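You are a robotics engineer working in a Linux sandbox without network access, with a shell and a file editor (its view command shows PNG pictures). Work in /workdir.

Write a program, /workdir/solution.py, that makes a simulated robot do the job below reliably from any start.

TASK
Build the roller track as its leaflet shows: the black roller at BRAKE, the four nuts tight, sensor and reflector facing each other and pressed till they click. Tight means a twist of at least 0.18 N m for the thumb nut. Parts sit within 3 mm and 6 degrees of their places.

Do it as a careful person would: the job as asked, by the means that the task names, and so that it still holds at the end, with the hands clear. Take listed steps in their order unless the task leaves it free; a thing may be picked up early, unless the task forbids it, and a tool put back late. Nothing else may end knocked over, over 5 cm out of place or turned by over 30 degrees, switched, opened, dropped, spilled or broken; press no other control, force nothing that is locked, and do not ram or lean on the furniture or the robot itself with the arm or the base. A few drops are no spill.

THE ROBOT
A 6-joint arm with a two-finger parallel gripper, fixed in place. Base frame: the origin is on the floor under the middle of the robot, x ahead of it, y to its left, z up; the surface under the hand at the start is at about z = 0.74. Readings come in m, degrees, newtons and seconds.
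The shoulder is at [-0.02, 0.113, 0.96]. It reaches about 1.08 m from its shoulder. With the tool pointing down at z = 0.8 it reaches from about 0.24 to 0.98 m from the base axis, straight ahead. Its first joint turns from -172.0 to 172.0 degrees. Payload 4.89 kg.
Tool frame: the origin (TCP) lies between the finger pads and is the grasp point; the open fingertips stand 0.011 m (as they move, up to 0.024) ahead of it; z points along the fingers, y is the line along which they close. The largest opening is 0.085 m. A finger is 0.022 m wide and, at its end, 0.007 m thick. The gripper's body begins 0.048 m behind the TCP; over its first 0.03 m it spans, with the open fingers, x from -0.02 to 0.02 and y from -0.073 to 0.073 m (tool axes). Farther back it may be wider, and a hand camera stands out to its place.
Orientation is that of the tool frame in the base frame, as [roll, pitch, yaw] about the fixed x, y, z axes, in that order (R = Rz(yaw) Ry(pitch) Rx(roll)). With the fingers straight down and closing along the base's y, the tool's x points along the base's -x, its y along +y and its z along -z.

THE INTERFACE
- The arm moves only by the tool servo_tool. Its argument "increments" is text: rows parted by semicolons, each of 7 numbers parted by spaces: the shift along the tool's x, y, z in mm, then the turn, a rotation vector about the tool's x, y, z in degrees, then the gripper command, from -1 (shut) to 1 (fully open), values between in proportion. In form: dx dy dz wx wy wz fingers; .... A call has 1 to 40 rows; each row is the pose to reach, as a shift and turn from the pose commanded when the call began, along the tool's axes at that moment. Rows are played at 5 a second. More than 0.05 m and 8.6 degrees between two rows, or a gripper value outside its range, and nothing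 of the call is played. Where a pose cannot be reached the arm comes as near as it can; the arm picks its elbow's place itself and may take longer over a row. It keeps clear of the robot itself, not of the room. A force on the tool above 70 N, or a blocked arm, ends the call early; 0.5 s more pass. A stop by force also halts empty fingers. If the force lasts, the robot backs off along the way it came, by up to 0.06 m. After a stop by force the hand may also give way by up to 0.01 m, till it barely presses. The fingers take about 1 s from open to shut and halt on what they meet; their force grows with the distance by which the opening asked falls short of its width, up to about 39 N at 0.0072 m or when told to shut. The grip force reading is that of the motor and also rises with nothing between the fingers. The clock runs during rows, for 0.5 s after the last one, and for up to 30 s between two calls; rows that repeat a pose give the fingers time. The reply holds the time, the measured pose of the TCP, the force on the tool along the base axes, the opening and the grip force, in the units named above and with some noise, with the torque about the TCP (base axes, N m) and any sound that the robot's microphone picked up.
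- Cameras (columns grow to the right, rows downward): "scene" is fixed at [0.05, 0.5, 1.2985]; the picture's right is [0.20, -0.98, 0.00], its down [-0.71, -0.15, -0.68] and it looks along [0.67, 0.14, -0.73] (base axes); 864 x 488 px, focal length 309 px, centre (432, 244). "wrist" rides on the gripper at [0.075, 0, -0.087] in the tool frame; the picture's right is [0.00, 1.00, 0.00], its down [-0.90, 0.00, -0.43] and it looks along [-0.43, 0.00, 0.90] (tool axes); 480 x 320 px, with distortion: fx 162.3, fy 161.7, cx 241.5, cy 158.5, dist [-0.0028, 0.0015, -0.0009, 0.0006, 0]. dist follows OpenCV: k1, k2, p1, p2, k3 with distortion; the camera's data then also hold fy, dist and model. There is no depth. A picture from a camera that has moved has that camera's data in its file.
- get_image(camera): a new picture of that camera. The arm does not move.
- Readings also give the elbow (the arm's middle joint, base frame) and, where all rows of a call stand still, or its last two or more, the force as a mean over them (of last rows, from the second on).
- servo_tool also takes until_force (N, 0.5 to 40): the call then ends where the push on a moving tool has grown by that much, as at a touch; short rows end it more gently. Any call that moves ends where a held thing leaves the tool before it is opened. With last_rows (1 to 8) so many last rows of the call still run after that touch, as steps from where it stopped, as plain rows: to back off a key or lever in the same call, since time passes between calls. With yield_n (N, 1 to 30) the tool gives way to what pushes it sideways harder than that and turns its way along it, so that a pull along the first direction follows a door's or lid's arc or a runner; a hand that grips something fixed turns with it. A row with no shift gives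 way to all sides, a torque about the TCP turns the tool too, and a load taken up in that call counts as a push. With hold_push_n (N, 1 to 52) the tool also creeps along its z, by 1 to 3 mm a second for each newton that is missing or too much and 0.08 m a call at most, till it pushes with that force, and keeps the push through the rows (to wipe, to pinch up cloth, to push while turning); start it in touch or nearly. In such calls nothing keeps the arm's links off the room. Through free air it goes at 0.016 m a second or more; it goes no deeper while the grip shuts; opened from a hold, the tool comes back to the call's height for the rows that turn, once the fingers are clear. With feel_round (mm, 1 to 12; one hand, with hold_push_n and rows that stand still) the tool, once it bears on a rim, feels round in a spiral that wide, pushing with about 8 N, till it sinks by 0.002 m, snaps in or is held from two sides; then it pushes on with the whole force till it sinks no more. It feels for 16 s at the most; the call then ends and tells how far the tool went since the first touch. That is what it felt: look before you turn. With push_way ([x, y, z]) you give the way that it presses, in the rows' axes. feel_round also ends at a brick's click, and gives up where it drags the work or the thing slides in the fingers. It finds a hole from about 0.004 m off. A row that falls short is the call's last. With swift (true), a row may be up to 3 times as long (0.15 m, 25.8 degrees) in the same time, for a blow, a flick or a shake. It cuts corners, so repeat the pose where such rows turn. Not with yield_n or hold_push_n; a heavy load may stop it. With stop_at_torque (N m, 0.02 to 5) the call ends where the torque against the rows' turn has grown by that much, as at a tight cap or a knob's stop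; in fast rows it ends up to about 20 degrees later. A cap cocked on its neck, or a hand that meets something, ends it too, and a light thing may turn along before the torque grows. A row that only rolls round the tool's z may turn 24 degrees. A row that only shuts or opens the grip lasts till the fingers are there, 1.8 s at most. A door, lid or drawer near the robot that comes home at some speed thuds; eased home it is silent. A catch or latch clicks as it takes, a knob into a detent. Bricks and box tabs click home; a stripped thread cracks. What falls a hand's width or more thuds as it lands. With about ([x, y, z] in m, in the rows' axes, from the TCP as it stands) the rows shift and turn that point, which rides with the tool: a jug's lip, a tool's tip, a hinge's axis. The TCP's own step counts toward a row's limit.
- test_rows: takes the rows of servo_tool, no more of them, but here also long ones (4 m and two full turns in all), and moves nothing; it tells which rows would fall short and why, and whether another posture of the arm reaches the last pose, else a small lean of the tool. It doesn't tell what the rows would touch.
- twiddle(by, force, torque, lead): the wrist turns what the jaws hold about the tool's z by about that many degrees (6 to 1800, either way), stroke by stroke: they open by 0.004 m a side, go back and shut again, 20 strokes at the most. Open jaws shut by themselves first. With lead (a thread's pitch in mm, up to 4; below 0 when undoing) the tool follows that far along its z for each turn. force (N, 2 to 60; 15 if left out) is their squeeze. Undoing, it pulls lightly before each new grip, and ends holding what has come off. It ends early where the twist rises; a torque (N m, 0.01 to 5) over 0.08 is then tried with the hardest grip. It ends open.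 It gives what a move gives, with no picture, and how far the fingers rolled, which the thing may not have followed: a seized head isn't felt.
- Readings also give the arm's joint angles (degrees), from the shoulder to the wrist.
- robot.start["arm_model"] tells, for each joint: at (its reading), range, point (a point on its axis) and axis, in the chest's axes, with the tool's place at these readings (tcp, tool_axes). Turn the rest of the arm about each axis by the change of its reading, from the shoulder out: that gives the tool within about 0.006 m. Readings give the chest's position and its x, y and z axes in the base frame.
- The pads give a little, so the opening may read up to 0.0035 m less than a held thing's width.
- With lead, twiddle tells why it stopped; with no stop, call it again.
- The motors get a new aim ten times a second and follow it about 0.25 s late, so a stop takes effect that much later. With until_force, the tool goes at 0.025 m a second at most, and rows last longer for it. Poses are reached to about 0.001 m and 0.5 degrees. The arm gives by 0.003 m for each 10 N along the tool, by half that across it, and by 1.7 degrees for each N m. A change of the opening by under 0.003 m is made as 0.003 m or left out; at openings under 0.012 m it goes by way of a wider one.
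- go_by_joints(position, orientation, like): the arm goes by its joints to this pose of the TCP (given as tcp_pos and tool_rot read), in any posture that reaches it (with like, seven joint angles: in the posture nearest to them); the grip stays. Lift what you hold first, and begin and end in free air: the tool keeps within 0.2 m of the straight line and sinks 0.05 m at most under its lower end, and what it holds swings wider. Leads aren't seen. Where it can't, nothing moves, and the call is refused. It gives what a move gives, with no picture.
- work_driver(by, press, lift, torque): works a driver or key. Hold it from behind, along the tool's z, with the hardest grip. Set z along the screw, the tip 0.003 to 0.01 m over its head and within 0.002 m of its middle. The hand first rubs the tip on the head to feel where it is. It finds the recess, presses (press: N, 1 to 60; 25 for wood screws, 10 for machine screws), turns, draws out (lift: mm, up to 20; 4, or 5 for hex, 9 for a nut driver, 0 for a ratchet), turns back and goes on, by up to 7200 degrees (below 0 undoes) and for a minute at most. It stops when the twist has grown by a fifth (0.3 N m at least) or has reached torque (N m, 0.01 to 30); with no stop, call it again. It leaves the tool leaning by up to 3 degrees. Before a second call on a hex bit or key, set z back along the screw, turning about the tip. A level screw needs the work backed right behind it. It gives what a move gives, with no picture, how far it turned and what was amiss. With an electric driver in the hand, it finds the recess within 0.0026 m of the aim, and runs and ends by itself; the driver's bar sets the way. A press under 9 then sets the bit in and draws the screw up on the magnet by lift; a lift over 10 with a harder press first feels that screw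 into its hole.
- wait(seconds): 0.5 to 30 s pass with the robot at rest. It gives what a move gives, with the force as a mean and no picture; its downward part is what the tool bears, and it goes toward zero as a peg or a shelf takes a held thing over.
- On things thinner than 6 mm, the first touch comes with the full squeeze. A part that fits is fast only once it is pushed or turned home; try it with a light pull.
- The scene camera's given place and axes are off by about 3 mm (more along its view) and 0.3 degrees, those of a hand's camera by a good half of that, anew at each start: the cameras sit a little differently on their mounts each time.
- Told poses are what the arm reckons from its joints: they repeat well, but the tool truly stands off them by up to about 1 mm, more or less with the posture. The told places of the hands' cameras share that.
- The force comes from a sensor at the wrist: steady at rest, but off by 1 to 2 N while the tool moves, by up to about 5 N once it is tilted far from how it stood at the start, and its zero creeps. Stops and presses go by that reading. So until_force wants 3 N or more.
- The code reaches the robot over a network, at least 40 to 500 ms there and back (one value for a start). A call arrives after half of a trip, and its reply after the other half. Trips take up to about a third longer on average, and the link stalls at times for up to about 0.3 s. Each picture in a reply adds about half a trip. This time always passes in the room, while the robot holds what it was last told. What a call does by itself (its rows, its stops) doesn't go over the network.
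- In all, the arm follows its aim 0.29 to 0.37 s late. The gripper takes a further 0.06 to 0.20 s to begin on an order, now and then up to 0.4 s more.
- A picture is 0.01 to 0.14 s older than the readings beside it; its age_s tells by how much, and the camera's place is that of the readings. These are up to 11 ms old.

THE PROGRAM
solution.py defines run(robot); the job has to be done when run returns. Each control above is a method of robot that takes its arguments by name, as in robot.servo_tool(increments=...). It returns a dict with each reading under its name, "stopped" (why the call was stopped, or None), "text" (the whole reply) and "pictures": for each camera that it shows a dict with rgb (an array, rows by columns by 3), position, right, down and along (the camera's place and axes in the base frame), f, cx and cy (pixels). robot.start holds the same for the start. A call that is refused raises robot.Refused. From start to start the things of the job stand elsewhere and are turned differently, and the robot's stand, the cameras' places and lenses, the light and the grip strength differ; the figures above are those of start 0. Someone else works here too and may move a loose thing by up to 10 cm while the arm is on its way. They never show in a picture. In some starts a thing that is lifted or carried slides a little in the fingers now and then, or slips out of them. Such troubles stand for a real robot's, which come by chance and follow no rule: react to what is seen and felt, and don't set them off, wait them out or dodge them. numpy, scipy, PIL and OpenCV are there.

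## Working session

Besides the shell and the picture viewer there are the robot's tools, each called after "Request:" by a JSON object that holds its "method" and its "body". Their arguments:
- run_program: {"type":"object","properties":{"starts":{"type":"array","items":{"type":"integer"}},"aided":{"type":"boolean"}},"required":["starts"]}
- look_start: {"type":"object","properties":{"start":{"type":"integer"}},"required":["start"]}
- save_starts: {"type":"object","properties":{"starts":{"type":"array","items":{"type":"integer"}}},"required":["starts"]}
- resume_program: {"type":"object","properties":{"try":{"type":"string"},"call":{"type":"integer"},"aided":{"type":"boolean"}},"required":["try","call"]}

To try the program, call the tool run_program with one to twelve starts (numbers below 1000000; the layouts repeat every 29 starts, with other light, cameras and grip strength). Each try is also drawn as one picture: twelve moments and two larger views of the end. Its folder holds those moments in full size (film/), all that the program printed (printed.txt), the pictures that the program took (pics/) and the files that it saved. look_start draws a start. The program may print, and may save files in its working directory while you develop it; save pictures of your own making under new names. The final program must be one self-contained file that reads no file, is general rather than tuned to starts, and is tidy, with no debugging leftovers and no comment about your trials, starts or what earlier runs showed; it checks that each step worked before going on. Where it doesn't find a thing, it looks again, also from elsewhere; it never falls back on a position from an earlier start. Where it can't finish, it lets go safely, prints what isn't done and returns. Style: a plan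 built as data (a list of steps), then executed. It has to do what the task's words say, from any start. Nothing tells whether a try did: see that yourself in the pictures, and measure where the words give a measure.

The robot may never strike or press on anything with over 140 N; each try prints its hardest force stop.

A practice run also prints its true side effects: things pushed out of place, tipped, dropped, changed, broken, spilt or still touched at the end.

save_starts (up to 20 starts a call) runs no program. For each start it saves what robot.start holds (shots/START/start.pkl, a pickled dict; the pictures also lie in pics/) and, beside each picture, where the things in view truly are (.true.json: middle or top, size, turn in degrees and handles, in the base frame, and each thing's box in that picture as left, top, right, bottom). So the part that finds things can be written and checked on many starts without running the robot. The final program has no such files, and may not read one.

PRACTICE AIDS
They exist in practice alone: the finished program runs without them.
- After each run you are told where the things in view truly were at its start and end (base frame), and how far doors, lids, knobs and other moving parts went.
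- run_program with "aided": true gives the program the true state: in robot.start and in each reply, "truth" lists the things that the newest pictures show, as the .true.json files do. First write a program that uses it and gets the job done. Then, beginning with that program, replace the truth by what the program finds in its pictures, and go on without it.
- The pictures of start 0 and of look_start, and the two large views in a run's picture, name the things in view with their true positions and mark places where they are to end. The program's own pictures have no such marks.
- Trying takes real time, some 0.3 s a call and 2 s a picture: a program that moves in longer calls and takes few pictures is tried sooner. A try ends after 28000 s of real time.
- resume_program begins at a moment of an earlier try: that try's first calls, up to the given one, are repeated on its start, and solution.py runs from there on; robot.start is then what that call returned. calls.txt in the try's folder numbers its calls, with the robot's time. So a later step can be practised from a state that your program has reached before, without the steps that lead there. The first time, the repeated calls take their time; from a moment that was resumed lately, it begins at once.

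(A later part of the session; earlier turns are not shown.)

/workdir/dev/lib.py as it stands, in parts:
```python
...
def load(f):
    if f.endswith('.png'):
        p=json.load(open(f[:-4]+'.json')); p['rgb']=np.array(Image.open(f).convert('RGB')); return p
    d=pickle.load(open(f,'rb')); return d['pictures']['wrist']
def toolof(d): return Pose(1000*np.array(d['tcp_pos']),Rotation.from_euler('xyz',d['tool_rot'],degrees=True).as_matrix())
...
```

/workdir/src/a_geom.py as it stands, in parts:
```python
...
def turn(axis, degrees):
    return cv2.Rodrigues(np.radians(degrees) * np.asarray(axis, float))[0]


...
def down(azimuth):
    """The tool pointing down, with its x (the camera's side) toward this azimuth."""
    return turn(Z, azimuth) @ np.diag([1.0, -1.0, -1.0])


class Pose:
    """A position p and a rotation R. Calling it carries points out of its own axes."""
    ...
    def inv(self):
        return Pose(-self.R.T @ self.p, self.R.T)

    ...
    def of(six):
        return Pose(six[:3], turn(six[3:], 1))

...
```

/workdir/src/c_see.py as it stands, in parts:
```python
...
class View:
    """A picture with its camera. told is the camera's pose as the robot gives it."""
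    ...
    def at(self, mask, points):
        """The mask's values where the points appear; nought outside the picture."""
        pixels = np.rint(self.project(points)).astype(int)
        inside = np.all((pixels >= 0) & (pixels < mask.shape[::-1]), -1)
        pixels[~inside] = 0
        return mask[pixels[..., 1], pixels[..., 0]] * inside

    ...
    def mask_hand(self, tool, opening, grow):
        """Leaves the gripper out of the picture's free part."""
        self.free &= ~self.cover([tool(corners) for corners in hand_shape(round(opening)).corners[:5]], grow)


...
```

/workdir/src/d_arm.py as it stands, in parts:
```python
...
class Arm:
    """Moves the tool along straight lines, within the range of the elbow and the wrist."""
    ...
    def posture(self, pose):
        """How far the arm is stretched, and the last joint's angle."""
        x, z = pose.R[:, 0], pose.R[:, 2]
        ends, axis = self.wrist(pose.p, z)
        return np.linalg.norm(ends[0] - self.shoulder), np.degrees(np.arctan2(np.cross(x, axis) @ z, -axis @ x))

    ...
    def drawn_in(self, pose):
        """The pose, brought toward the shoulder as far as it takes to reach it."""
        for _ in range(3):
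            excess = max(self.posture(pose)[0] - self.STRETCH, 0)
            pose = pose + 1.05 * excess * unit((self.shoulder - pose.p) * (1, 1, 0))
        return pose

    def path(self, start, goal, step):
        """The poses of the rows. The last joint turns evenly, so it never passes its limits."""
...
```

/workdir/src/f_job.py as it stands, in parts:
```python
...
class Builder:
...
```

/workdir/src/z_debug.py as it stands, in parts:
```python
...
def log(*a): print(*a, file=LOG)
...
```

View /workdir/dev/c.png

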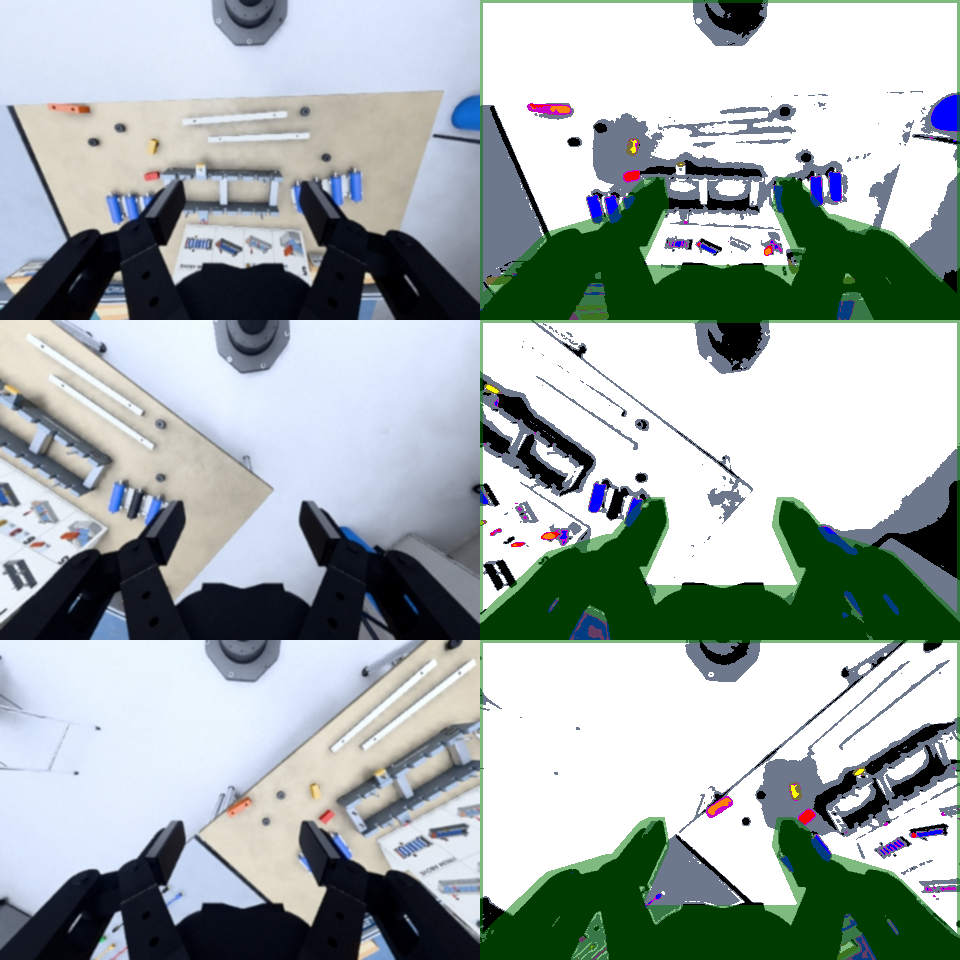

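```bash
cd /workdir; sed -n 38,70p runs/029_start95/log.txt | cut -c1-220; for s in 59 75 79 85; do grep -i "reach" runs/029_start$s/log.txt | cut -c1-200; done; grep -h "feel_round" runs/02[3-9]*/log.txt | cut -c1-30,120-400 | wc -l
```

```text
   #20 picture
  observe 0.6s 15 new: blue roller[320 101  21]0.93(0.8, 1.0, 1.0) blue roller[378 115  21]0.89(0.78, 0.94, 1.0) thumb nut[ 403 -119    7]0.93(0.8, 1.0, 1.0) gone: guide rail[280 245   8]0.68(0.7, 0.81, 0.77) thumb nut[ 
== bring the frame within reach
 draw_frame_near
   #21 t38 servo  15 p [0.23 0.32 122.13] F [0.6 0.3 0.3] w 45.1 
        err [-0.32 -0.23 0.87 0.20 0.20 0.03]
   #22 t43 servo {'until_force': 6} 19 p [0.44 0.53 32.93] F [-0.1  0.4  0.5] w 45.1 
        err [-0.53 -0.44 0.07 -0.10 -0.20 0.03]
   #23 t44 servo  1 p [0.44 0.53 33.03] F [0.1 0.1 0.5] w 24.0 
   #24 t48 servo  17 p [-1.14 -37.71 33.23] F [-0.2  6.9 -0.3] w 24.0 
        err [-1.30 -0.10 -0.20 -0.00 -0.60 -0.20]
   #25 t50 servo  1 p [0.00 0.00 33.33] F [ 0.4  0.8 -0.4] w 44.9 
   #26 t52 servo  9 p [-0.45 -2.26 102.93] F [-0.4  0.  -0.8] w 44.9 
        err [1.28 0.58 0.38 0.20 0.50 0.00]
   #27 t54 servo  6 p [-1.25 -34.99 193.03] F [ 0.3  0.4 -0.1] w 44.9 
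        err [-0.65 -0.85 -0.07 0.00 0.10 -0.09]
   #28 picture
  frame 0.89 [649.82 556.28 -43.96]
== lay in the black roller at BRAKE
 mount black roller
 route 0.2s black roller [-319.  -44.   21.] [(0, 3, 0.0), (0, -2, 0.0)]
 take
   #29 t58 servo  14 p [-318.30 -8.79 104.43] F [-0.1  0.1  0.4] w 41.5 
        err [-0.52 0.75 -0.29 0.00 -0.20 0.24]
   #30 picture
  observe 0.6s 15 new: gone:
   #31 t60 servo  4 p [-317.11 -5.42 79.63] F [-0.1  0.5  0.5] w 41.5 
        err [-0.04 -0.74 -0.49 0.00 -0.20 0.15]
   #32 t63 servo {'until_force': 6} 10 p [-317.82 -5.69 45.63] F [0.1 0.4 0.3] w 41.5 
        err [0.14 -0.00 0.51 0.20 0.20 -0.35]
   #33 t65 servo {'until_force': 6} 7 p [-318.17 -5.47 34.53] F [0.1 0.4 0.2] w 41.5 
        err [-0.12 0.32 -0.39 -0.30 0.40 0.15]
   #34 t66 servo  1 p [-318.17 -5.47 34.73] F [ 0.7 -0.   0.7] w 29.3 
== bring the frame within reach
== bring the frame within reach
== bring the frame within reach
== bring the frame within reach
47
```

```bash
cd /workdir/dev; cat > t46.py <<'EOF'
from lib import *
import types
st=pickle.load(open('/workdir/shots/8/start.pkl','rb'))
for k,v in st['arm_model'].items(): print(k,v)
print(st['joint angles'],st['chest position'])
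for n in (458,460):
    d=pickle.load(open(f'/workdir/runs/029_start95/v{n}.pkl','rb')); print(d['tool'], d['things'][0])
B=Builder(types.SimpleNamespace(start=st)); arm=B.arm
T=Pose.of(d['tool']); F=Pose.of(d['things'][0][1])
print(arm.posture(T), F.inv(T.p), F.R.T@T.R[:,2])
for p in ([60.92,86.89,111.13],[62.51,89.13,105.93],[62.51,89.13,103]): print(arm.posture(Pose(F(p),T.R)), arm.posture(Pose(F(p),down(0))))
EOF
python3 t46.py; ls ../shots; cat ../runs/029_start95/printed.txt; ls ../runs/029_start95/pics | head -3;  grep -h "out of reach" ../runs/*/log.txt | grep -v "robot's body" | sed 's/.*servo//' | cut -c1-260 | tail -30
```

```text
at [39.57, -7.83, 0.0, 117.65, 109.88, 90.02, 39.51]
range [[-170.0, 170.0], [-95.0, 112.0], [0.0, 0.0], [2.0, 164.0], [-66.0, 273.0], [-170.0, 170.0], [-175.0, 175.0]]
point [[0.06, 0.0, 0.0], [-0.0279, 0.1064, 0.0], [-0.0279, 0.1064, 0.0], [0.0109, -0.0315, 0.421], [0.2952, 0.2034, 0.2881], [0.2143, 0.3013, 0.2881], [0.2915, 0.3651, 0.1883]]
axis [[0.0, 0.0, 1.0], [-0.637, 0.7708, 0.0], [0.0, 0.0, 0.0], [-0.637, 0.7708, 0.0], [0.637, -0.7708, 0.0], [-0.7708, -0.637, -0.0011], [0.0011, 0.0004, -1.0]]
slides [False, False, False, False, False, False, False]
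tcp [0.2916, 0.3651, 0.0462]
tool_axes [[-1.0, -0.0011, -0.0011], [-0.0011, 1.0, 0.0004], [0.0011, 0.0004, -1.0]]
[39.6, -7.8, 0.0, 117.6, 109.9, 90.0, 39.5] [0.0001, -0.0, 0.96]
[ 607.43  308.93  835.84    0.08 -179.43    0.34] ('frame', array([648.98, 555.84, 740.07,   0.  ,   0.  , -43.98]))
[ 750.41  573.78  875.56 -165.23  -70.6    -1.66] ('frame', array([649.78, 556.13, 740.07,   0.  ,   0.  , -44.12]))
(np.float64(798.223137246689), np.float64(164.83543106246273)) [ 59.96  82.73 135.49] [ 0.    0.02 -1.  ]
(np.float64(798.0639010784008), np.float64(164.8440010937016)) (np.float64(802.9984274182159), np.float64(-148.8438122955963))
(np.float64(799.621065792512), np.float64(164.78177499426846)) (np.float64(804.5472981713085), np.float64(-148.9058462819457))
(np.float64(799.1643948801203), np.float64(164.78177499426846)) (np.float64(804.0863449600399), np.float64(-148.9058462819457))
0
1
10
11
12
13
14
15
16
17
18
19
2
20
21
22
23
24
25
26
27
28
29
3
30
31
4
5
6
7
8
9
put on the end stop: stopped in row 4: the held thing left the tool; the command
000_scene.json
000_scene.png
000_wrist.json
  7 p [-478.65 12.88 154.19] F [-0.1  0.1  0.7] w 44.4 out of reach, approached as far as the arm can: row 3 (row 3: joint 3 at its end (1 is at the shoulder); short by 0.011 m and 0.0 degrees)|heard: thud
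  7 p [-265.71 45.32 154.79] F [0.2 0.5 0.1] w 44.3 out of reach, approached as far as the arm can: row 3 (row 3: joint 3 at its end (1 is at the shoulder); short by 0.011 m and 0.0 degrees)
  9 p [-427.69 3.14 155.27] F [ 0.2  0.1 -1.4] w 29.5 out of reach, approached as far as the arm can: row 3 (row 3: joint 3 at its end (1 is at the shoulder); short by 0.009 m and 0.0 degrees)
 {'hold_push_n': 12, 'feel_round': 3, 'push_way': [-0.02443217815265315, 0.003489609420105868, 0.9996953992575999]} 5 p [62.51 89.13 105.93] F [-2.6 -5.5  9.2] w 22.1 out of reach, approached as far as the arm can: row 5 (row 5: joint 3 at its end (1 is at the
```

Request:
{"method": "save_starts", "body": {"starts": [95,62,32,33,34,35,36,38,39,40,41,60,61,63,64,65,67,68,69,70]}}

```text
shots/95: start.pkl, pics/000_scene.true.json, pics/000_wrist.true.json
shots/62: start.pkl, pics/000_scene.true.json, pics/000_wrist.true.json
shots/32: start.pkl, pics/000_scene.true.json, pics/000_wrist.true.json
shots/33: start.pkl, pics/000_scene.true.json, pics/000_wrist.true.json
shots/34: start.pkl, pics/000_scene.true.json, pics/000_wrist.true.json
shots/35: start.pkl, pics/000_scene.true.json, pics/000_wrist.true.json
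shots/36: start.pkl, pics/000_scene.true.json, pics/000_wrist.true.json
shots/38: start.pkl, pics/000_scene.true.json, pics/000_wrist.true.json
shots/39: start.pkl, pics/000_scene.true.json, pics/000_wrist.true.json
shots/40: start.pkl, pics/000_scene.true.json, pics/000_wrist.true.json
shots/41: start.pkl, pics/000_scene.true.json, pics/000_wrist.true.json
shots/60: start.pkl, pics/000_scene.true.json, pics/000_wrist.true.json
shots/61: start.pkl, pics/000_scene.true.json, pics/000_wrist.true.json
shots/63: start.pkl, pics/000_scene.true.json, pics/000_wrist.true.json
shots/64: start.pkl, pics/000_scene.true.json, pics/000_wrist.true.json
shots/65: start.pkl, pics/000_scene.true.json, pics/000_wrist.true.json
shots/67: start.pkl, pics/000_scene.true.json, pics/000_wrist.true.json
shots/68: start.pkl, pics/000_scene.true.json, pics/000_wrist.true.json
shots/69: start.pkl, pics/000_scene.true.json, pics/000_wrist.true.json
shots/70: start.pkl, pics/000_scene.true.json, pics/000_wrist.true.json
```

```bash
cd /workdir; sed -n 1,3p runs/029_start79/calls.txt | cut -c1-300; for r in runs/*; do if [ -f $r/log.txt ] && ! grep -q "^END" $r/log.txt; then echo "=== $r"; tail -n 4 $r/log.txt | cut -c1-330; fi; done
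```

```text
1 3.1 s servo_tool
2 3.6 s get_image
3 7.0 s servo_tool
=== runs/022_start28
   #41 t92 servo  4 p [275.65 82.66 78.70] F [-0.1  0.6 -0.1] w 42.4 
        err [0.43 -0.03 -0.12 0.10 -0.10 0.04]
   #42 t95 servo {'until_force': 6} 10 p [281.65 86.09 45.60] F [0.  0.  0.2] w 42.4 
        err [-0.10 -0.49 0.38 -0.30 0.22 0.10]
=== runs/025_start42
   #159 t383 servo  4 p [-457.66 3.06 80.94] F [-0.4 -0.6  0.5] w 42.3 
        err [0.33 0.16 -0.11 0.00 -0.00 -0.30]
   #160 t388 servo {'until_force': 6} 18 p [-461.94 9.24 48.04] F [-0.4 -0.6 -0.5] w 42.3 
        err [-0.18 -0.28 -0.21 -0.00 -0.00 0.20]
=== runs/025_start49
!! TROUBLE stopped in row 3: the held thing left the tool; the commanded pose is now the measured one
 recover
   #431 t1584 servo  1 p [250.32 -148.08 152.57] F [1.4 0.6 1.6] w 0.0 
   #432 t1585 servo  1 p [250.32 -148.08 152.57] F [1.4 0.6 1.8] w 6.0 
=== runs/028_start55
   #76 t148 servo  4 p [-478.65 12.88 154.19] F [ 0.  -0.1  0.6] w 44.4 
 recover
   #77 t149 servo  1 p [-478.65 12.88 154.19] F [ 0.1 -0.2  0.7] w 44.4 
   #78 t151 servo  1 p [-478.65 12.88 154.19] F [-0.1 -0.2  0.8] w 50.3 
=== runs/028_start57
   #122 t249 servo  4 p [-265.79 45.38 154.69] F [-0.   0.6  0.1] w 44.3 
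 recover
   #123 t250 servo  1 p [-265.79 45.38 154.79] F [0.1 0.6 0.1] w 44.3 
   #124 t252 servo  1 p [-265.79 45.38 154.69] F [0.1 0.8 0. ] w 50.4 
=== runs/028_start58
   #99 t231 servo  4 p [-427.62 3.21 155.27] F [ 0.3 -0.1 -0.4] w 44.3 heard: thud
 recover
   #100 t232 servo  1 p [-427.62 3.21 155.27] F [-0.   0.4 -0.2] w 44.3 
   #101 t234 servo  1 p [-427.62 3.21 155.27] F [ 0.3  0.1 -0.4] w 50.5 
=== runs/029_start95
        err [1.09 -0.31 -8.80 -0.10 0.50 0.08]
   #465 t1498 servo {'until_force': 6} 7 p [60.92 86.89 111.13] F [-0.1  4.2 -1.9] w 22.1 stopped in row 5: touch
        err [1.30 -0.17 -5.89 0.20 0.10 0.08]
   #466 t1516 servo {'hold_push_n': 12, 'feel_round': 3, 'push_way': [-0.02443217815265315, 0.003489609420105868, 0.9996953992575999]} 5 p [62.51 89.13 105.93] F [-2.6 -5.5  9.2] w 22.1 out of reach, approached as far as the arm can: row 5 (row 5: joint 3 at its end (1 is at the shoulder); short by 0.0 m and 0.0 degrees)|the too
```

```bash
cd /workdir/dev; cat > t47.py <<'EOF'
from lib import *
import types
for s in (8,95,4,62,33,0):
    st=pickle.load(open(f'/workdir/shots/{s}/start.pkl','rb')); m=st['arm_model']
    P=1000*np.array(m['point']); a=np.array(m['axis'][1]); r=lambda v:np.linalg.norm(v-a*(v@a))
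    arm=Arm(types.SimpleNamespace(start=st))
    L1,L2=r(P[3]-P[1]),r(P[4]-P[3]); q=st['joint angles'][3]
    print(s,st['chest position'],m['point'][0],m['range'][3],round(L1,1),round(L2,1),'elbow',q,'true stretch',round(r(P[4]-P[1]),1),'by angle',round(np.sqrt(L1**2+L2**2+2*L1*L2*np.cos(np.radians(q))),1),'mine',np.round(arm.posture(arm.pose),1),st['joint angles'])
EOF
python3 t47.py; grep -h "feel_round" ../runs/02[3-9]*/log.txt | sed 's/{.*}//' | cut -c1-230 | tail -22
```

```text
8 [0.0001, -0.0, 0.96] [0.06, 0.0, 0.0] [2.0, 164.0] 425.0 392.0 elbow 117.6 true stretch 423.8 by angle 424.2 mine [423.8  39.5] [39.6, -7.8, 0.0, 117.6, 109.9, 90.0, 39.5]
95 [0.0001, -0.0, 0.9598] [0.06, 0.0, 0.0] [2.0, 164.0] 425.0 392.0 elbow 110.9 true stretch 464.2 by angle 464.2 mine [464.6  25.1] [25.1, -12.3, 0.0, 110.9, 98.7, 90.0, 25.1]
4 [-0.0, -0.0, 0.9599] [0.06, 0.0, 0.0] [2.0, 164.0] 425.0 392.0 elbow 99.5 true stretch 528.3 by angle 528.5 mine [528.1 -26. ] [-26.0, -0.6, 0.0, 99.5, 99.1, 89.9, -26.0]
62 [-0.0001, 0.0001, 0.9601] [0.06, 0.0, 0.0] [2.0, 164.0] 425.0 392.0 elbow 112.4 true stretch 455.3 by angle 455.3 mine [455.1  26.4] [26.5, -2.0, 0.0, 112.4, 110.3, 90.0, 26.4]
33 [0.0001, -0.0001, 0.9599] [0.06, 0.0, 0.0] [2.0, 164.0] 425.0 392.0 elbow 102.9 true stretch 509.7 by angle 509.8 mine [510.1  64.8] [64.8, -2.9, 0.0, 102.9, 99.9, 90.0, 64.8]
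0 [-0.0002, 0.0002, 0.96] [0.06, 0.0, 0.0] [2.0, 164.0] 425.0 392.0 elbow 91.4 true stretch 570.8 by angle 571.1 mine [570.5  35.3] [35.3, 8.5, 0.0, 91.4, 99.9, 90.0, 35.4]
   #195 t382 servo  5 p [-31.24 -58.78 107.02] F [-1.2 -0.1  1.4] w 16.1 the tool went since the first touch: [0.0017, -0.0015, -0.0066]|stopped in row 5: it sank and bears again, or is held from two sides; the commanded pose is n
   #198 t391 servo  5 p [-31.91 -61.38 97.52] F [-1.1  0.4  1.3] w 16.1 the tool went since the first touch: [-0.0022, -0.0014, -0.0093]|stopped in row 5: it sank and bears again, or is held from two sides; the commanded pose is n
   #44 t80 servo  5 p [-144.81 -5.23 62.97] F [-0.2  0.4 -0.2] w 29.2 the tool went since the first touch: [-0.0021, -0.0026, -0.0142]|stopped in row 5: it sank and bears again, or is held from two sides; the commanded pose is now
   #174 t332 servo  5 p [-34.34 59.04 88.27] F [0.4 0.1 0.9] w 16.0 the tool went since the first touch: [0.0002, -0.0003, -0.0145]|stopped in row 5: it sank and bears again, or is held from two sides; the commanded pose is now th
   #197 t378 servo  5 p [-33.31 -62.87 87.27] F [-0.   0.6  0.9] w 16.0 the tool went since the first touch: [-0.0006, -0.0016, -0.015]|stopped in row 5: it sank and bears again, or is held from two sides; the commanded pose is no
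   #160 t313 servo  5 p [-34.26 60.83 86.66] F [0.1 0.1 1.8] w 16.0 the tool went since the first touch: [-0.001, 0.0007, -0.016]|stopped in row 5: it sank and bears again, or is held from two sides; the commanded pose is now the 
   #163 t330 servo  5 p [128.80 -8.88 69.40] F [ 0.5 -0.5  1.2] w 29.6 the tool went since the first touch: [0.0021, 0.0018, -0.0064]|stopped in row 5: it sank and bears again, or is held from two sides; the commanded pose is now 
   #166 t347 servo  5 p [124.30 -4.89 63.20] F [-0.3 -1.8  0.7] w 29.6 the tool went since the first touch: [-0.0005, 0.0059, -0.006]|stopped in row 5: it sank and bears again, or is held from two sides; the commanded pose is now 
   #169 t363 servo  5 p [128.69 -3.36 58.60] F [ 0.3 -2.1 -0.3] w 29.6 the tool went since the first touch: [0.0038, -0.002, -0.0045]|stopped in row 5: it sank and bears again, or is held from two sides; the commanded pose is now 
   #207 t446 servo  5 p [-33.60 -59.75 85.90] F [ 0.8 -3.4  1.1] w 16.0 the tool went since the first touch: [0.0008, 0.0004, -0.0032]|stopped in row 5: it sank and bears again, or is held from two sides; the commanded pose is now
   #161 t387 servo  5 p [-33.48 58.93 86.79] F [0.1 0.3 1.2] w 16.0 the tool went since the first touch: [0.0004, -0.0008, -0.0162]|stopped in row 5: it sank and bears again, or is held from two sides; the commanded pose is now th
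   #182 t430 servo  5 p [-35.06 -60.72 94.49] F [0.7 0.3 1.4] w 16.0 the tool went since the first touch: [-0.0011, -0.0005, -0.0208]|stopped in row 5: it sank and bears again, or is held from two sides; the commanded pose is now 
   #185 t440 servo  5 p [-34.32 -61.54 86.79] F [0.  1.2 2.1] w 16.0 the tool went since the first touch: [-0.0001, -0.0014, -0.0076]|stopped in row 5: it sank and bears again, or is held from two sides; the commanded pose is now 
   #52 t106 servo  5 p [-145.88 -0.13 63.22] F [ 1.3  0.8 -0.6] w 29.0 the tool went since the first touch: [-0.0001, 0.0003, -0.0024]|stopped in row 5: it sank and bears again, or is held from two sides; the commanded pose is now
   #185 t373 servo  5 p [129.93 -1.17 62.22] F [-0.  -0.1  1.7] w 29.7 the tool went since the first touch: [-0.0004, -0.002, -0.0029]|stopped in row 5: it sank and bears again, or is held from two sides; the commanded pose is now
   #206 t491 servo  5 p [129.39 -1.24 61.45] F [-1.3 -0.4  0.1] w 29.1 the tool went since the first touch: [-0.0012, -0.0027, -0.0023]|stopped in row 5: it sank and bears again, or is held from two sides; the commanded pose is no
   #179 t359 servo  5 p [-32.69 -60.08 86.03] F [0.6 0.3 1. ] w 16.0 the tool went since the first touch: [-0.0001, -0.0014, -0.0212]|stopped in row 5: it sank and bears again, or is held from two sides; the commanded pose is now 
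   #194 t460 servo  5 p [-32.77 -59.68 87.97] F [-0.4 -0.6  0.4] w 16.0 the tool went since the first touch: [-0.0007, -0.0002, -0.016]|stopped in row 5: it sank and bears again, or is held from two sides; the commanded pose is no
   #200 t406 servo  5 p [-32.70 -60.00 97.01] F [ 0.3 -0.9  0.7] w 16.1 the tool went since the first touch: [0.0003, -0.0012, -0.0174]|stopped in row 5: it sank and bears again, or is held from two sides; the commanded pose is no
   #203 t413 servo  5 p [-33.11 -61.37 86.41] F [-0.2  0.7 -0.9] w 16.1 the tool went since the first touch: [-0.0013, -0.0007, -0.0107]|stopped in row 5: it sank and bears again, or is held from two sides; the commanded pose is n
   #95 t169 servo  5 p [-53.40 -10.58 63.43] F [1.3 0.4 1. ] w 29.5 the tool went since the first touch: [0.0006, -0.0006, -0.0065]|stopped in row 5: it sank and bears again, or is held from two sides; the commanded pose is now th
   #466 t1516 servo  5 p [62.51 89.13 105.93] F [-2.6 -5.5  9.2] w 22.1 out of reach, approached as far as the arm can: row 5 (row 5: joint 3 at its end (1 is at the shoulder); short by 0.0 m and 0.0 degrees)|the tool went since t
```

```bash
cd /workdir/dev; cat > t48.py <<'EOF'
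from lib import *
import types,signal
st=pickle.load(open('/workdir/shots/95/start.pkl','rb'))
arm=Arm(types.SimpleNamespace(start=st))
F=Pose([649.78,556.13,740.07],turn(Z,-44.12)); T=Pose.of([750.41,573.78,875.56,-165.23,-70.6,-1.66])
def late(*a): raise TimeoutError
signal.signal(signal.SIGALRM,late)
for tilt in (0,2,3):
    for sgn in (1,-1):
        P=Pose(F([62.51,89.13,105.93]),T.R@turn(Y,sgn*tilt)); signal.alarm(8)
        try: r=len(arm.path(P,arm.drawn_in(P+-4*Z),1.5))
        except TimeoutError: r='NEVER ENDS'
        signal.alarm(0); print(sgn*tilt,round(arm.posture(P)[0],1),r)
EOF
python3 t48.py; for f in ../runs/02[3-9]*/log.txt; do grep "feel_round" $f | sed "s/.*#\([0-9]*\) t.*push_way': \[\([-0-9.]\{6\}\)[0-9e-]*, \([-0-9.]\{6\}\).*/\1 \2 \3/" | tr '\n' ';' | grep ';.*;' ; done
```

```text
0 799.6 3
0 799.6 3
2 790.8 3
-2 808.5 3
3 786.4 3
-3 813.0 NEVER ENDS
178 0.0122 -0.006;181 -0.036 0.0017;
162 0.0034 0.0017;182 -0.010 -0.006;275 0.0034 -0.003;
203 0.0052 0.0017;263 0.0069 -0.008;499 -0.003 -0.001;
167 -0.005 -0.001;187 1.0842 0.0017;
174 -0.001 -0.003;177 -0.015 0.0017;197 0.0069 0.0034;223 -3.081 1.2246;259 0.0017 -0.001;
168 0.0174 0.0017;189 -0.001 -0.001;
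161 -0.027 0.0034;181 0.0034 1.2251;
195 -0.003 -0.006;198 -0.078 1.1796;
44 0.0087 -1.214;174 0.0017 -0.003;197 -0.010 0.0017;
163 0.5090 0.1257;166 0.4924 0.1301;169 0.5735 0.1351;207 0.0139 -0.003;
161 0.0034 0.0034;182 2.1684 0.0034;185 0.0331 0.0034;
52 0.0174 0.0017;185 0.0453 0.1390;
200 4.3368 -0.005;203 -0.008 -0.003;
95 0.5045 0.0045;466 -0.024 0.0034;
```

```bash
cd /workdir; for f in runs/02[3-9]*/log.txt; do grep -v "^ *err" $f | awk '/ insert /{k=$2" "$3} /feel_round/{print k": "p2" || "p1" => "$0} {p2=p1;p1=$0}' | sed -e "s/{[^}]*}//g" -e 's/ t[0-9]* servo *[0-9]* //g' -e 's/ w [0-9.]* //g' -e 's/stopped in row [0-9]*: touch/T/g' -e 's/|stopped.*//' -e 's/the tool went since the first touch//' -e 's/  */ /g' | cut -c1-250; done
```

```text
guide rail: #166p [-34.24 60.39 103.34] F [-0.2 0.8 0.5]T || #167p [-34.16 60.04 102.54] F [ 0.1 0.4 -0.3]T => #168p [-33.97 58.63 87.14] F [-0.1 0.9 1.8]: [-0.0008, -0.0013, -0.0001]
guide rail: #176p [17.90 -59.38 102.39] F [ 1.6 -0.6 -2.2]T || #177p [17.75 -58.81 102.39] F [ 1.3 -0.5 0.4]T => #178p [16.77 -60.09 94.59] F [-0.1 -0.7 0.8]: [0.0016, 0.0002, -0.0077]
guide rail: #179p [16.77 -60.09 94.59] F [ 0.3 -0.6 -0.2]T || #180p [16.77 -60.09 94.59] F [ 0.3 -0.7 0.8]T => #181p [15.92 -59.39 86.99] F [ 0.2 -0.2 -1. ]: [0.0001, -0.0011, -0.0077]
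guide rail: #160p [-32.98 59.39 113.91] F [-1.8 0.2 0.1]T || #161p [-32.77 59.60 102.41] F [-1.6 -0.5 0.4]T => #162p [-34.40 59.67 87.01] F [-0.6 -0.4 0.6]: [-0.0008, 0.0012, -0.0156]
guide rail: #180p [-33.76 -60.86 102.21] F [-1. -0.6 -0.1]T || #181p [-33.69 -60.93 101.81] F [-1. -0.3 0.7]T => #182p [-32.84 -61.21 86.81] F [-1.6 -0.1 0.8]: [0.0002, -0.0007, -0.0151]
thumb nut: #273p [107.85 -59.87 113.11] F [-1.3 -0.8 0.2]T || #274p [107.71 -60.02 112.61] F [-1.4 -0.4 -1.3]T => #275p [106.93 -61.08 107.61] F [-8. -9.5 8.2]: [-0.0003, -0.0003, -0.0012]
guide rail: #201p [-33.57 -60.25 102.63] F [-0.8 -0.6 0. ]T || #202p [-33.50 -60.17 102.63] F [-1.3 -1.1 -0.1]T => #203p [-34.46 -60.79 86.63] F [ 0. -0.4 0.7]: [-0.001, 0.0002, -0.016]
thumb nut: #261p [-123.84 58.73 112.23] F [-1.4 0.5 -0.7]T || #262p [-123.78 58.95 111.83] F [-0.8 -0.2 -1.4]T => #263p [-124.35 59.06 107.13] F [-1.3 0.2 0.4]: [-0.0001, -0.0001, -0.0001]
sensor : #497p [60.21 -85.75 114.33] F [-1.3 2.7 -1.1]T || #498p [60.26 -85.26 110.23] F [-1.2 3.5 -1.5]T => #499p [60.49 -82.77 105.73] F [0.4 5.1 3.8]: [0.0019, 0.0015, 0.0001]
guide rail: #165p [-34.45 59.51 103.02] F [ 0.2 -0.3 0.2]T || #166p [-34.45 59.51 103.02] F [ 0.4 -0.2 0.2]T => #167p [-34.24 59.44 87.22] F [ 0.1 -0.6 0.8]: [0.0001, -0.0002, -0.016]
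guide rail: #185p [-34.13 -60.93 102.82] F [ 0.6 -0.8 0.2]T || #186p [-34.27 -60.94 102.82] F [ 0.4 -0.3 0.2]T => #187p [-33.37 -60.28 86.52] F [ 0.3 -0.1 -0.1]: [0.0012, -0.0005, -0.0161]
guide rail: #178p [-33.67 -59.63 103.22] F [-0.1 0.7 0.8]T || #179p [-33.60 -59.57 103.12] F [0.1 0.8 1.2]T => #180p [-34.04 -59.82 86.52] F [-0.1 0.6 0.6]: [-0.0004, 0.0, -0.0164]
guide rail: #185p [-33.74 -59.30 103.01] F [-0.2 -0.5 1. ]T || #186p [-33.74 -59.30 103.01] F [ 0.2 -0.2 0.9]T => #187p [-34.00 -59.88 86.81] F [ 0.6 -0.8 2.2]: [-0.0001, -0.0002, -0.016]
guide rail: #210p [-34.12 -60.16 106.84] F [ 0.3 -0.7 1.2]T || #211p [-33.91 -60.51 106.34] F [-0.5 -1.2 0.4]T => #212p [-34.06 -60.93 93.34] F [-0.9 -1.3 0.4]: [-0.0002, -0.0003, -0.0111]
guide rail: #172p [-34.32 58.61 102.35] F [-0.1 0.9 1.3]T || #173p [-34.32 58.61 102.25] F [0.1 0.6 1. ]T => #174p [-34.12 59.80 94.55] F [0.5 0.3 0.9]: [0.0008, 0.0006, -0.0077]
guide rail: #175p [-34.12 59.80 94.65] F [0.2 0.5 1.1]T || #176p [-34.12 59.80 94.65] F [0.3 0.6 1. ]T => #177p [-33.18 59.27 87.05] F [-0.4 0.3 2.4]: [0.0005, -0.0009, -0.0077]
guide rail: #195p [-34.41 -61.19 93.65] F [0.1 0.1 2. ]T || #196p [-34.38 -60.91 93.65] F [-0. 0.2 1.4]T => #197p [-33.38 -60.24 85.75] F [0.7 0.2 1.8]: [0.0014, 0.0, -0.0077]
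thumb nut: #221p [-122.44 -60.32 113.65] F [ 0.6 -0.1 0.7]T || #222p [-122.30 -60.34 113.45] F [0.2 0.3 0.7]T => #223p [-121.92 -61.45 107.95] F [0.1 0.6 1.2]: [-0.0001, -0.0009, -0.0053]
thumb nut: #257p [-122.36 59.71 113.45] F [0.2 0.8 0.8]T || #258p [-122.21 59.83 113.25] F [-0. -0.1 0.8]T => #259p [-121.76 59.43 108.95] F [0.2 0.5 1.9]: [-0.0001, -0.0001, -0.0002]
guide rail: #180p [-34.98 -60.29 94.74] F [ 0.1 -0.1 1.8]T || #181p [-34.88 -60.78 94.54] F [0. 0.4 1.4]T => #182p [-33.07 -60.22 86.44] F [-1. -0.4 1.4]: [0.0014, -0.001, -0.0077]
guide rail: #166p [-34.04 59.63 104.34] F [-0. 0.1 0.9]T || #167p [-34.05 59.77 104.44] F [-0.5 0.5 1.2]T => #168p [-33.98 59.99 88.24] F [ 0.9 -0.3 1. ]: [0.0004, 0.0002, -0.0161]
guide rail: #187p [-33.84 -59.97 102.64] F [ 0.1 -0.2 0.5]T || #188p [-33.84 -60.11 102.64] F [ 0.4 -0.1 0.6]T => #189p [-33.56 -59.82 86.34] F [ 0.2 -0.2 0.8]: [0.0003, -0.0001, -0.0161]
guide rail: #159p [-33.63 59.65 100.42] F [ 0.7 -0.6 0. ]T || #160p [-33.77 59.64 100.72] F [-0.4 -0. 1.2]T => #161p [-33.31 58.18 87.22] F [-0.7 0.7 2.1]: [-0.0009, -0.0013, -0.0135]
guide rail: #179p [-34.12 -60.09 95.92] F [ 0.2 -0.6 0.4]T || #180p [-34.14 -59.81 94.72] F [0.6 0.1 1.8]T => #181p [-33.49 -59.97 86.52] F [ 0.8 -0.7 1.4]: [0.0003, -0.0007, -0.008]
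thumb nut: #307p [106.60 59.60 114.15] F [-0. 0.8 -0.5]T || #308p [106.62 60.16 113.75] F [0.5 0.2 0.2]T => #309p [106.36 60.60 108.85] F [ 0.4 -1.4 0.4]: [0.0001, -0.0004, -0.0046]
guide rail: #193p [-34.00 -58.95 115.32] F [-0.2 -0.1 0.9]T || #194p [-33.79 -59.30 115.32] F [-0.2 0.6 0.4]T => #195p [-31.24 -58.78 107.02] F [-1.2 -0.1 1.4]: [0.0017, -0.0015, -0.0066]
guide rail: #196p [-31.24 -58.78 107.02] F [-0.8 0.4 1. ]T || #197p [-31.24 -58.78 107.02] F [-0.5 0.2 0.9]T => #198p [-31.91 -61.38 97.52] F [-1.1 0.4 1.3]: [-0.0022, -0.0014, -0.0093]
black roller: #42p [-144.74 -2.05 77.17] F [ 0.9 -0.5 -0.5]T || #43p [-144.60 -2.05 77.47] F [ 0.3 -1.1 -0.7]T => #44p [-144.81 -5.23 62.97] F [-0.2 0.4 -0.2]: [-0.0021, -0.0026, -0.0142]
guide rail: #172p [-34.76 59.20 102.77] F [-0.3 0.2 -0.2]T || #173p [-34.76 59.06 102.77] F [-0.3 0.4 -0.1]T => #174p [-34.34 59.04 88.27] F [0.4 0.1 0.9]: [0.0002, -0.0003, -0.0145]
guide rail: #195p [-34.77 -60.82 115.07] F [ 0.7 0.1 -0.6]T || #196p [-34.14 -60.92 114.47] F [ 0.2 -0.1 -1.9]T => #197p [-33.31 -62.87 87.27] F [-0. 0.6 0.9]: [-0.0006, -0.0016, -0.015]
guide rail: #158p [-33.26 60.89 102.66] F [-0.4 0.3 1.4]T || #159p [-33.26 60.89 102.66] F [-0.6 0.5 0.9]T => #160p [-34.26 60.83 86.66] F [0.1 0.1 1.8]: [-0.001, 0.0007, -0.016]
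blue roller: #161p [128.72 -10.50 75.30] F [-0.5 -1.3 0.3]T || #162p [128.58 -11.35 75.80] F [ 0.6 -1.3 0.7]T => #163p [128.80 -8.88 69.40] F [ 0.5 -0.5 1.2]: [0.0021, 0.0018, -0.0064]
blue roller: #164p [128.80 -8.74 69.30] F [-0.1 -1.4 0.7]T || #165p [128.80 -8.74 69.20] F [-0.4 -1.9 0.6]T => #166p [124.30 -4.89 63.20] F [-0.3 -1.8 0.7]: [-0.0005, 0.0059, -0.006]
blue roller: #167p [124.30 -4.75 63.20] F [-0.5 -1.5 0.8]T || #168p [124.37 -4.82 63.20] F [-0.4 -0.5 1.8]T => #169p [128.69 -3.36 58.60] F [ 0.3 -2.1 -0.3]: [0.0038, -0.002, -0.0045]
guide rail: #205p [-34.31 -60.31 94.10] F [-0.3 -0.7 0.9]T || #206p [-33.96 -60.24 94.00] F [ 0.1 -0.6 0.9]T => #207p [-33.60 -59.75 85.90] F [ 0.8 -3.4 1.1]: [0.0008, 0.0004, -0.0032]
guide rail: #159p [-34.28 59.40 102.99] F [-0.2 0.3 0.8]T || #160p [-34.28 59.40 102.99] F [0.1 0.1 0.9]T => #161p [-33.48 58.93 86.79] F [0.1 0.3 1.2]: [0.0004, -0.0008, -0.0162]
guide rail: #180p [-34.89 -59.65 115.09] F [-0.4 0.3 0.5]T || #181p [-34.89 -59.65 115.09] F [-0.3 0.6 1. ]T => #182p [-35.06 -60.72 94.49] F [0.7 0.3 1.4]: [-0.0011, -0.0005, -0.0208]
guide rail: #183p [-35.06 -60.72 94.49] F [0.3 0.6 0.6]T || #184p [-35.06 -60.72 94.49] F [0.1 0.5 0.2]T => #185p [-34.32 -61.54 86.79] F [0. 1.2 2.1]: [-0.0001, -0.0014, -0.0076]
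black roller: #50p [-145.53 -0.21 66.22] F [ 0.4 -0.7 0.5]T || #51p [-145.46 -0.29 66.02] F [ 0.6 -0.1 0.8]T => #52p [-145.88 -0.13 63.22] F [ 1.3 0.8 -0.6]: [-0.0001, 0.0003, -0.0024]
blue roller: #183p [129.13 1.11 74.02] F [ 1. -1.2 1.2]T || #184p [128.76 0.48 66.22] F [ 1.6 -0.1 -1.2]T => #185p [129.93 -1.17 62.22] F [-0. -0.1 1.7]: [-0.0004, -0.002, -0.0029]
blue roller: #204p [128.17 1.61 64.05] F [0.9 0.5 1. ]T || #205p [128.31 1.33 63.95] F [0.6 0.6 0.7]T => #206p [129.39 -1.24 61.45] F [-1.3 -0.4 0.1]: [-0.0012, -0.0027, -0.0023]
guide rail: #177p [-33.81 -59.36 107.33] F [-0.8 0.7 2.2]T || #178p [-33.60 -59.29 107.33] F [-0.5 0.2 1. ]T => #179p [-32.69 -60.08 86.03] F [0.6 0.3 1. ]: [-0.0001, -0.0014, -0.0212]
guide rail: #192p [-32.55 -59.33 104.07] F [-0.4 0. -0.1]T || #193p [-32.55 -59.33 104.07] F [-0.2 -0.1 -0.1]T => #194p [-32.77 -59.68 87.97] F [-0.4 -0.6 0.4]: [-0.0007, -0.0002, -0.016]
guide rail: #198p [-33.80 -59.29 114.71] F [-0.2 0.2 0.2]T || #199p [-33.80 -59.29 114.51] F [-0.2 0.1 -0.8]T => #200p [-32.70 -60.00 97.01] F [ 0.3 -0.9 0.7]: [0.0003, -0.0012, -0.0174]
guide rail: #201p [-32.69 -60.14 97.01] F [ 0. -0.6 -0.2]T || #202p [-32.76 -60.08 97.01] F [ 0.5 -0.7 -0.5]T => #203p [-33.11 -61.37 86.41] F [-0.2 0.7 -0.9]: [-0.0013, -0.0007, -0.0107]
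blue roller: #93p [-54.32 -10.63 70.03] F [1.9 0.9 1.8]T || #94p [-54.39 -10.56 70.03] F [3.4 0.2 1.4]T => #95p [-53.40 -10.58 63.43] F [1.3 0.4 1. ]: [0.0006, -0.0006, -0.0065]
reflector : #464p [60.77 86.61 114.03] F [-0.2 3.6 -2.2]T || #465p [60.92 86.89 111.13] F [-0.1 4.2 -1.9]T => #466p [62.51 89.13 105.93] F [-2.6 -5.5 9.2]out of reach, approached as far as the arm can: row 5 (row 5: joint 3 at its end (1 is at the sh
```

```bash
cd /workdir/dev; cat > t49.py <<'EOF'
from lib import *
rows=[];ims=[]
for s in sorted(int(os.path.basename(d)) for d in glob.glob('/workdir/shots/*')):
    st=pickle.load(open(f'/workdir/shots/{s}/start.pkl','rb')); v=View(st['pictures']['wrist']); tool=toolof(st); v.mask_hand(tool,85,7)
    g=np.array([(x,y,0) for x,y in product(range(-120,121,6),repeat=2)])+np.r_[tool.p[:2],740]
    ok=v.at(v.free,g); c=np.array([v.at(v.rgb[...,k],g)[ok] for k in range(3)]).T
    L=np.log(c+8); w,y=L[:,0]-L[:,1],L[:,1]-L[:,2]; m=np.median(c,0); mw,my=np.median(w),np.median(y)
    share=np.mean((abs(w-mw)<.03)&(abs(y-my)<.04))
    logs=np.log(v.rgb+8); W,Yy=logs[...,0]-logs[...,1],logs[...,1]-logs[...,2]
    tan=(W>0)&(W<.25)&(Yy>.12)&(Yy<.36)&(v.rgb[...,0]>70)
    print(s,np.round(m),f'{mw:.3f} {my:.3f} share {share:.2f} n {ok.sum()} | tan {tan.mean():.2f}',np.round(np.median(v.rgb[tan],0)) if tan.any() else None)
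EOF
python3 t49.py
```

```text
0 [145. 135. 111.] 0.064 0.184 share 0.70 n 1681 | tan 0.30 [142. 131. 105.]
1 [172. 159. 135.] 0.074 0.151 share 0.54 n 1681 | tan 0.26 [168. 153. 125.]
2 [195. 182. 159.] 0.045 0.105 share 0.28 n 1681 | tan 0.24 [180. 166. 139.]
3 [193. 174. 137.] 0.096 0.220 share 0.68 n 1681 | tan 0.20 [191. 172. 134.]
4 [253. 253. 251.] 0.001 0.003 share 1.00 n 1681 | tan 0.12 [170. 153. 122.]
5 [181. 171. 163.] 0.054 0.071 share 0.11 n 1681 | tan 0.24 [160. 137. 108.]
6 [171. 171. 172.] 0.004 -0.001 share 0.86 n 1681 | tan 0.18 [147. 133. 108.]
7 [197. 201. 206.] -0.019 -0.021 share 0.88 n 1681 | tan 0.18 [181. 169. 143.]
8 [195. 203. 204.] -0.040 -0.010 share 0.91 n 1681 | tan 0.22 [176. 168. 140.]
9 [168. 159. 157.] 0.024 0.036 share 0.23 n 1681 | tan 0.24 [147. 132. 108.]
10 [184. 189. 199.] -0.024 -0.048 share 0.68 n 1681 | tan 0.13 [159. 148. 128.]
11 [180. 171. 152.] 0.042 0.100 share 0.56 n 1681 | tan 0.25 [168. 157. 133.]
12 [211. 208. 204.] 0.016 0.019 share 0.93 n 1681 | tan 0.18 [172. 154. 123.]
13 [186. 183. 188.] 0.014 -0.025 share 0.72 n 1681 | tan 0.23 [176. 159. 136.]
14 [172. 168. 144.] 0.018 0.141 share 0.72 n 1681 | tan 0.27 [169. 164. 138.]
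15 [154. 146. 148.] 0.032 -0.001 share 0.44 n 1681 | tan 0.23 [148. 131. 112.]
16 [175. 174. 174.] 0.007 -0.004 share 0.59 n 1681 | tan 0.29 [145. 130. 105.]
17 [241. 218. 202.] 0.058 0.063 share 0.23 n 1681 | tan 0.27 [217. 187. 146.]
18 [188. 169. 135.] 0.099 0.214 share 0.70 n 1681 | tan 0.33 [183. 164. 127.]
19 [199. 193. 191.] -0.001 0.008 share 0.70 n 1681 | tan 0.23 [199. 183. 150.]
20 [186. 172. 165.] 0.073 0.044 share 0.76 n 1681 | tan 0.28 [166. 141. 110.]
21 [178. 177. 182.] 0.010 -0.026 share 0.78 n 1681 | tan 0.21 [141. 126. 104.]
22 [157. 149. 140.] 0.041 0.063 share 0.54 n 1681 | tan 0.30 [150. 131. 101.]
23 [196. 185. 157.] 0.050 0.157 share 0.73 n 1681 | tan 0.23 [182. 172. 142.]
24 [188. 171. 156.] 0.044 0.068 share 0.67 n 1681 | tan 0.27 [178. 156. 118.]
25 [229. 217. 215.] 0.051 0.011 share 0.68 n 1681 | tan 0.18 [193. 167. 135.]
26 [199. 169. 133.] 0.158 0.228 share 0.71 n 1681 | tan 0.33 [197. 166. 128.]
27 [198. 190. 178.] 0.039 0.062 share 0.99 n 1681 | tan 0.19 [172. 150. 113.]
28 [220. 220. 220.] 0.002 0.000 share 0.99 n 1681 | tan 0.15 [158. 142. 114.]
29 [160. 152. 148.] 0.042 0.025 share 0.75 n 1681 | tan 0.19 [149. 130. 103.]
30 [155. 132. 110.] 0.139 0.169 share 0.53 n 1681 | tan 0.28 [148. 126. 102.]
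31 [254. 235. 196.] 0.073 0.146 share 0.31 n 1681 | tan 0.26 [252. 224. 183.]
32 [194. 165. 126.] 0.156 0.259 share 0.73 n 1681 | tan 0.42 [200. 169. 126.]
33 [254. 254. 246.] 0.002 0.034 share 0.87 n 1681 | tan 0.17 [225. 204. 161.]
34 [206. 188. 157.] 0.090 0.165 share 0.57 n 1681 | tan 0.28 [199. 178. 145.]
35 [217. 205. 197.] 0.054 0.039 share 0.65 n 1681 | tan 0.20 [199. 172. 134.]
36 [180. 182. 182.] -0.022 -0.004 share 0.85 n 1681 | tan 0.24 [167. 155. 126.]
38 [212. 209. 197.] 0.013 0.055 share 0.90 n 1681 | tan 0.20 [175. 158. 120.]
39 [187. 177. 173.] 0.055 0.022 share 0.98 n 1681 | tan 0.18 [175. 151. 119.]
40 [183. 178. 181.] 0.029 -0.014 share 0.97 n 1681 | tan 0.15 [157. 137. 113.]
41 [195. 198. 199.] -0.015 -0.005 share 0.70 n 1681 | tan 0.28 [170. 158. 132.]
60 [183. 168. 133.] 0.080 0.222 share 0.72 n 1681 | tan 0.34 [183. 166. 127.]
61 [198. 217. 227.] -0.091 -0.034 share 0.94 n 1681 | tan 0.08 [161. 161. 135.]
62 [216. 225. 247.] -0.048 -0.055 share 0.57 n 1681 | tan 0.00 [144. 124. 100.]
63 [240. 239. 237.] 0.002 0.005 share 0.89 n 1681 | tan 0.18 [209. 190. 156.]
64 [160. 147. 118.] 0.080 0.181 share 0.39 n 1681 | tan 0.30 [151. 134. 103.]
65 [230. 226. 223.] 0.014 0.015 share 0.99 n 1681 | tan 0.15 [190. 171. 136.]
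67 [175. 165. 170.] -0.007 -0.037 share 0.63 n 1681 | tan 0.17 [169. 157. 136.]
68 [236. 235. 238.] 0.003 -0.011 share 0.98 n 1681 | tan 0.13 [185. 168. 139.]
69 [198. 193. 192.] 0.027 0.003 share 0.90 n 1681 | tan 0.18 [174. 154. 126.]
70 [217. 215. 226.] 0.007 -0.040 share 0.97 n 1681 | tan 0.14 [189. 171. 148.]
95 [228. 215. 206.] 0.055 0.038 share 0.81 n 1681 | tan 0.22 [202. 174. 138.]
```

```bash
cd /workdir/dev; cat > t50.py <<'EOF'
from lib import *
for r in ('029_start79','029_start59','029_start85','029_start75','029_start95'):
    out=[]
    for f in sorted(glob.glob(f'/workdir/runs/{r}/v*.pkl'))[::2]:
        rgb=cv2.GaussianBlur(pickle.load(open(f,'rb'))['pic']['rgb'].astype(np.float32),(0,0),.6)
        logs=np.log(rgb+8); W,Yy=logs[...,0]-logs[...,1],logs[...,1]-logs[...,2]
        tan=(W>0)&(W<.25)&(Yy>.12)&(Yy<.36)&(rgb[...,0]>70)
        out.append((tan.mean(),np.median(rgb[...,0][tan]),np.median(W[tan]),np.median(Yy[tan])))
    print(r,*np.percentile(out,(0,10,50,90,100),axis=0).T.round(3))
EOF
python3 t50.py
```

```text
029_start79 [0.24 0.3  0.46 0.58 0.66] [166.8  182.13 202.97 224.01 238.57] [0.14 0.14 0.14 0.15 0.15] [0.19 0.19 0.2  0.2  0.21]
029_start59 [0.2  0.29 0.42 0.6  0.68] [133.92 154.35 177.61 206.7  219.51] [0.04 0.04 0.04 0.05 0.05] [0.16 0.16 0.17 0.18 0.18]
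029_start85 [0.23 0.27 0.42 0.61 0.64] [142.36 161.3  179.37 195.95 209.27] [0.09 0.09 0.09 0.1  0.1 ] [0.19 0.2  0.2  0.21 0.22]
029_start75 [0.23 0.3  0.46 0.58 0.69] [147.94 162.31 181.05 195.72 208.89] [0.09 0.09 0.1  0.1  0.1 ] [0.15 0.16 0.16 0.17 0.17]
029_start95 [0.19 0.28 0.45 0.58 0.65] [121.95 165.38 187.73 208.53 217.2 ] [0.13 0.14 0.14 0.14 0.15] [0.21 0.21 0.21 0.22 0.24]
```

Request:
{"method": "save_starts", "body": {"starts": [1000,1001,1002,1003,1004,1005,1006,1007,1008,1009,1010,1011,1012,1013,1014,1015,1016,1017,1018,1019]}}

```text
shots/1000: start.pkl, pics/000_scene.true.json, pics/000_wrist.true.json
shots/1001: start.pkl, pics/000_scene.true.json, pics/000_wrist.true.json
shots/1002: start.pkl, pics/000_scene.true.json, pics/000_wrist.true.json
shots/1003: start.pkl, pics/000_scene.true.json, pics/000_wrist.true.json
shots/1004: start.pkl, pics/000_scene.true.json, pics/000_wrist.true.json
shots/1005: start.pkl, pics/000_scene.true.json, pics/000_wrist.true.json
shots/1006: start.pkl, pics/000_scene.true.json, pics/000_wrist.true.json
shots/1007: start.pkl, pics/000_scene.true.json, pics/000_wrist.true.json
shots/1008: start.pkl, pics/000_scene.true.json, pics/000_wrist.true.json
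shots/1009: start.pkl, pics/000_scene.true.json, pics/000_wrist.true.json
shots/1010: start.pkl, pics/000_scene.true.json, pics/000_wrist.true.json
shots/1011: start.pkl, pics/000_scene.true.json, pics/000_wrist.true.json
shots/1012: start.pkl, pics/000_scene.true.json, pics/000_wrist.true.json
shots/1013: start.pkl, pics/000_scene.true.json, pics/000_wrist.true.json
shots/1014: start.pkl, pics/000_scene.true.json, pics/000_wrist.true.json
shots/1015: start.pkl, pics/000_scene.true.json, pics/000_wrist.true.json
shots/1016: start.pkl, pics/000_scene.true.json, pics/000_wrist.true.json
shots/1017: start.pkl, pics/000_scene.true.json, pics/000_wrist.true.json
shots/1018: start.pkl, pics/000_scene.true.json, pics/000_wrist.true.json
shots/1019: start.pkl, pics/000_scene.true.json, pics/000_wrist.true.json
```

Request:
{"method": "save_starts", "body": {"starts": [1020,1021,1022,1023,1024,1025,1026,1027,1028,1029,1030,1031,1032,1033,1034,1035,1036,1037,1038,1039]}}

```text
shots/1020: start.pkl, pics/000_scene.true.json, pics/000_wrist.true.json
shots/1021: start.pkl, pics/000_scene.true.json, pics/000_wrist.true.json
shots/1022: start.pkl, pics/000_scene.true.json, pics/000_wrist.true.json
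shots/1023: start.pkl, pics/000_scene.true.json, pics/000_wrist.true.json
shots/1024: start.pkl, pics/000_scene.true.json, pics/000_wrist.true.json
shots/1025: start.pkl, pics/000_scene.true.json, pics/000_wrist.true.json
shots/1026: start.pkl, pics/000_scene.true.json, pics/000_wrist.true.json
shots/1027: start.pkl, pics/000_scene.true.json, pics/000_wrist.true.json
shots/1028: start.pkl, pics/000_scene.true.json, pics/000_wrist.true.json
shots/1029: start.pkl, pics/000_scene.true.json, pics/000_wrist.true.json
shots/1030: start.pkl, pics/000_scene.true.json, pics/000_wrist.true.json
shots/1031: start.pkl, pics/000_scene.true.json, pics/000_wrist.true.json
shots/1032: start.pkl, pics/000_scene.true.json, pics/000_wrist.true.json
shots/1033: start.pkl, pics/000_scene.true.json, pics/000_wrist.true.json
shots/1034: start.pkl, pics/000_scene.true.json, pics/000_wrist.true.json
shots/1035: start.pkl, pics/000_scene.true.json, pics/000_wrist.true.json
shots/1036: start.pkl, pics/000_scene.true.json, pics/000_wrist.true.json
shots/1037: start.pkl, pics/000_scene.true.json, pics/000_wrist.true.json
shots/1038: start.pkl, pics/000_scene.true.json, pics/000_wrist.true.json
shots/1039: start.pkl, pics/000_scene.true.json, pics/000_wrist.true.json
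```

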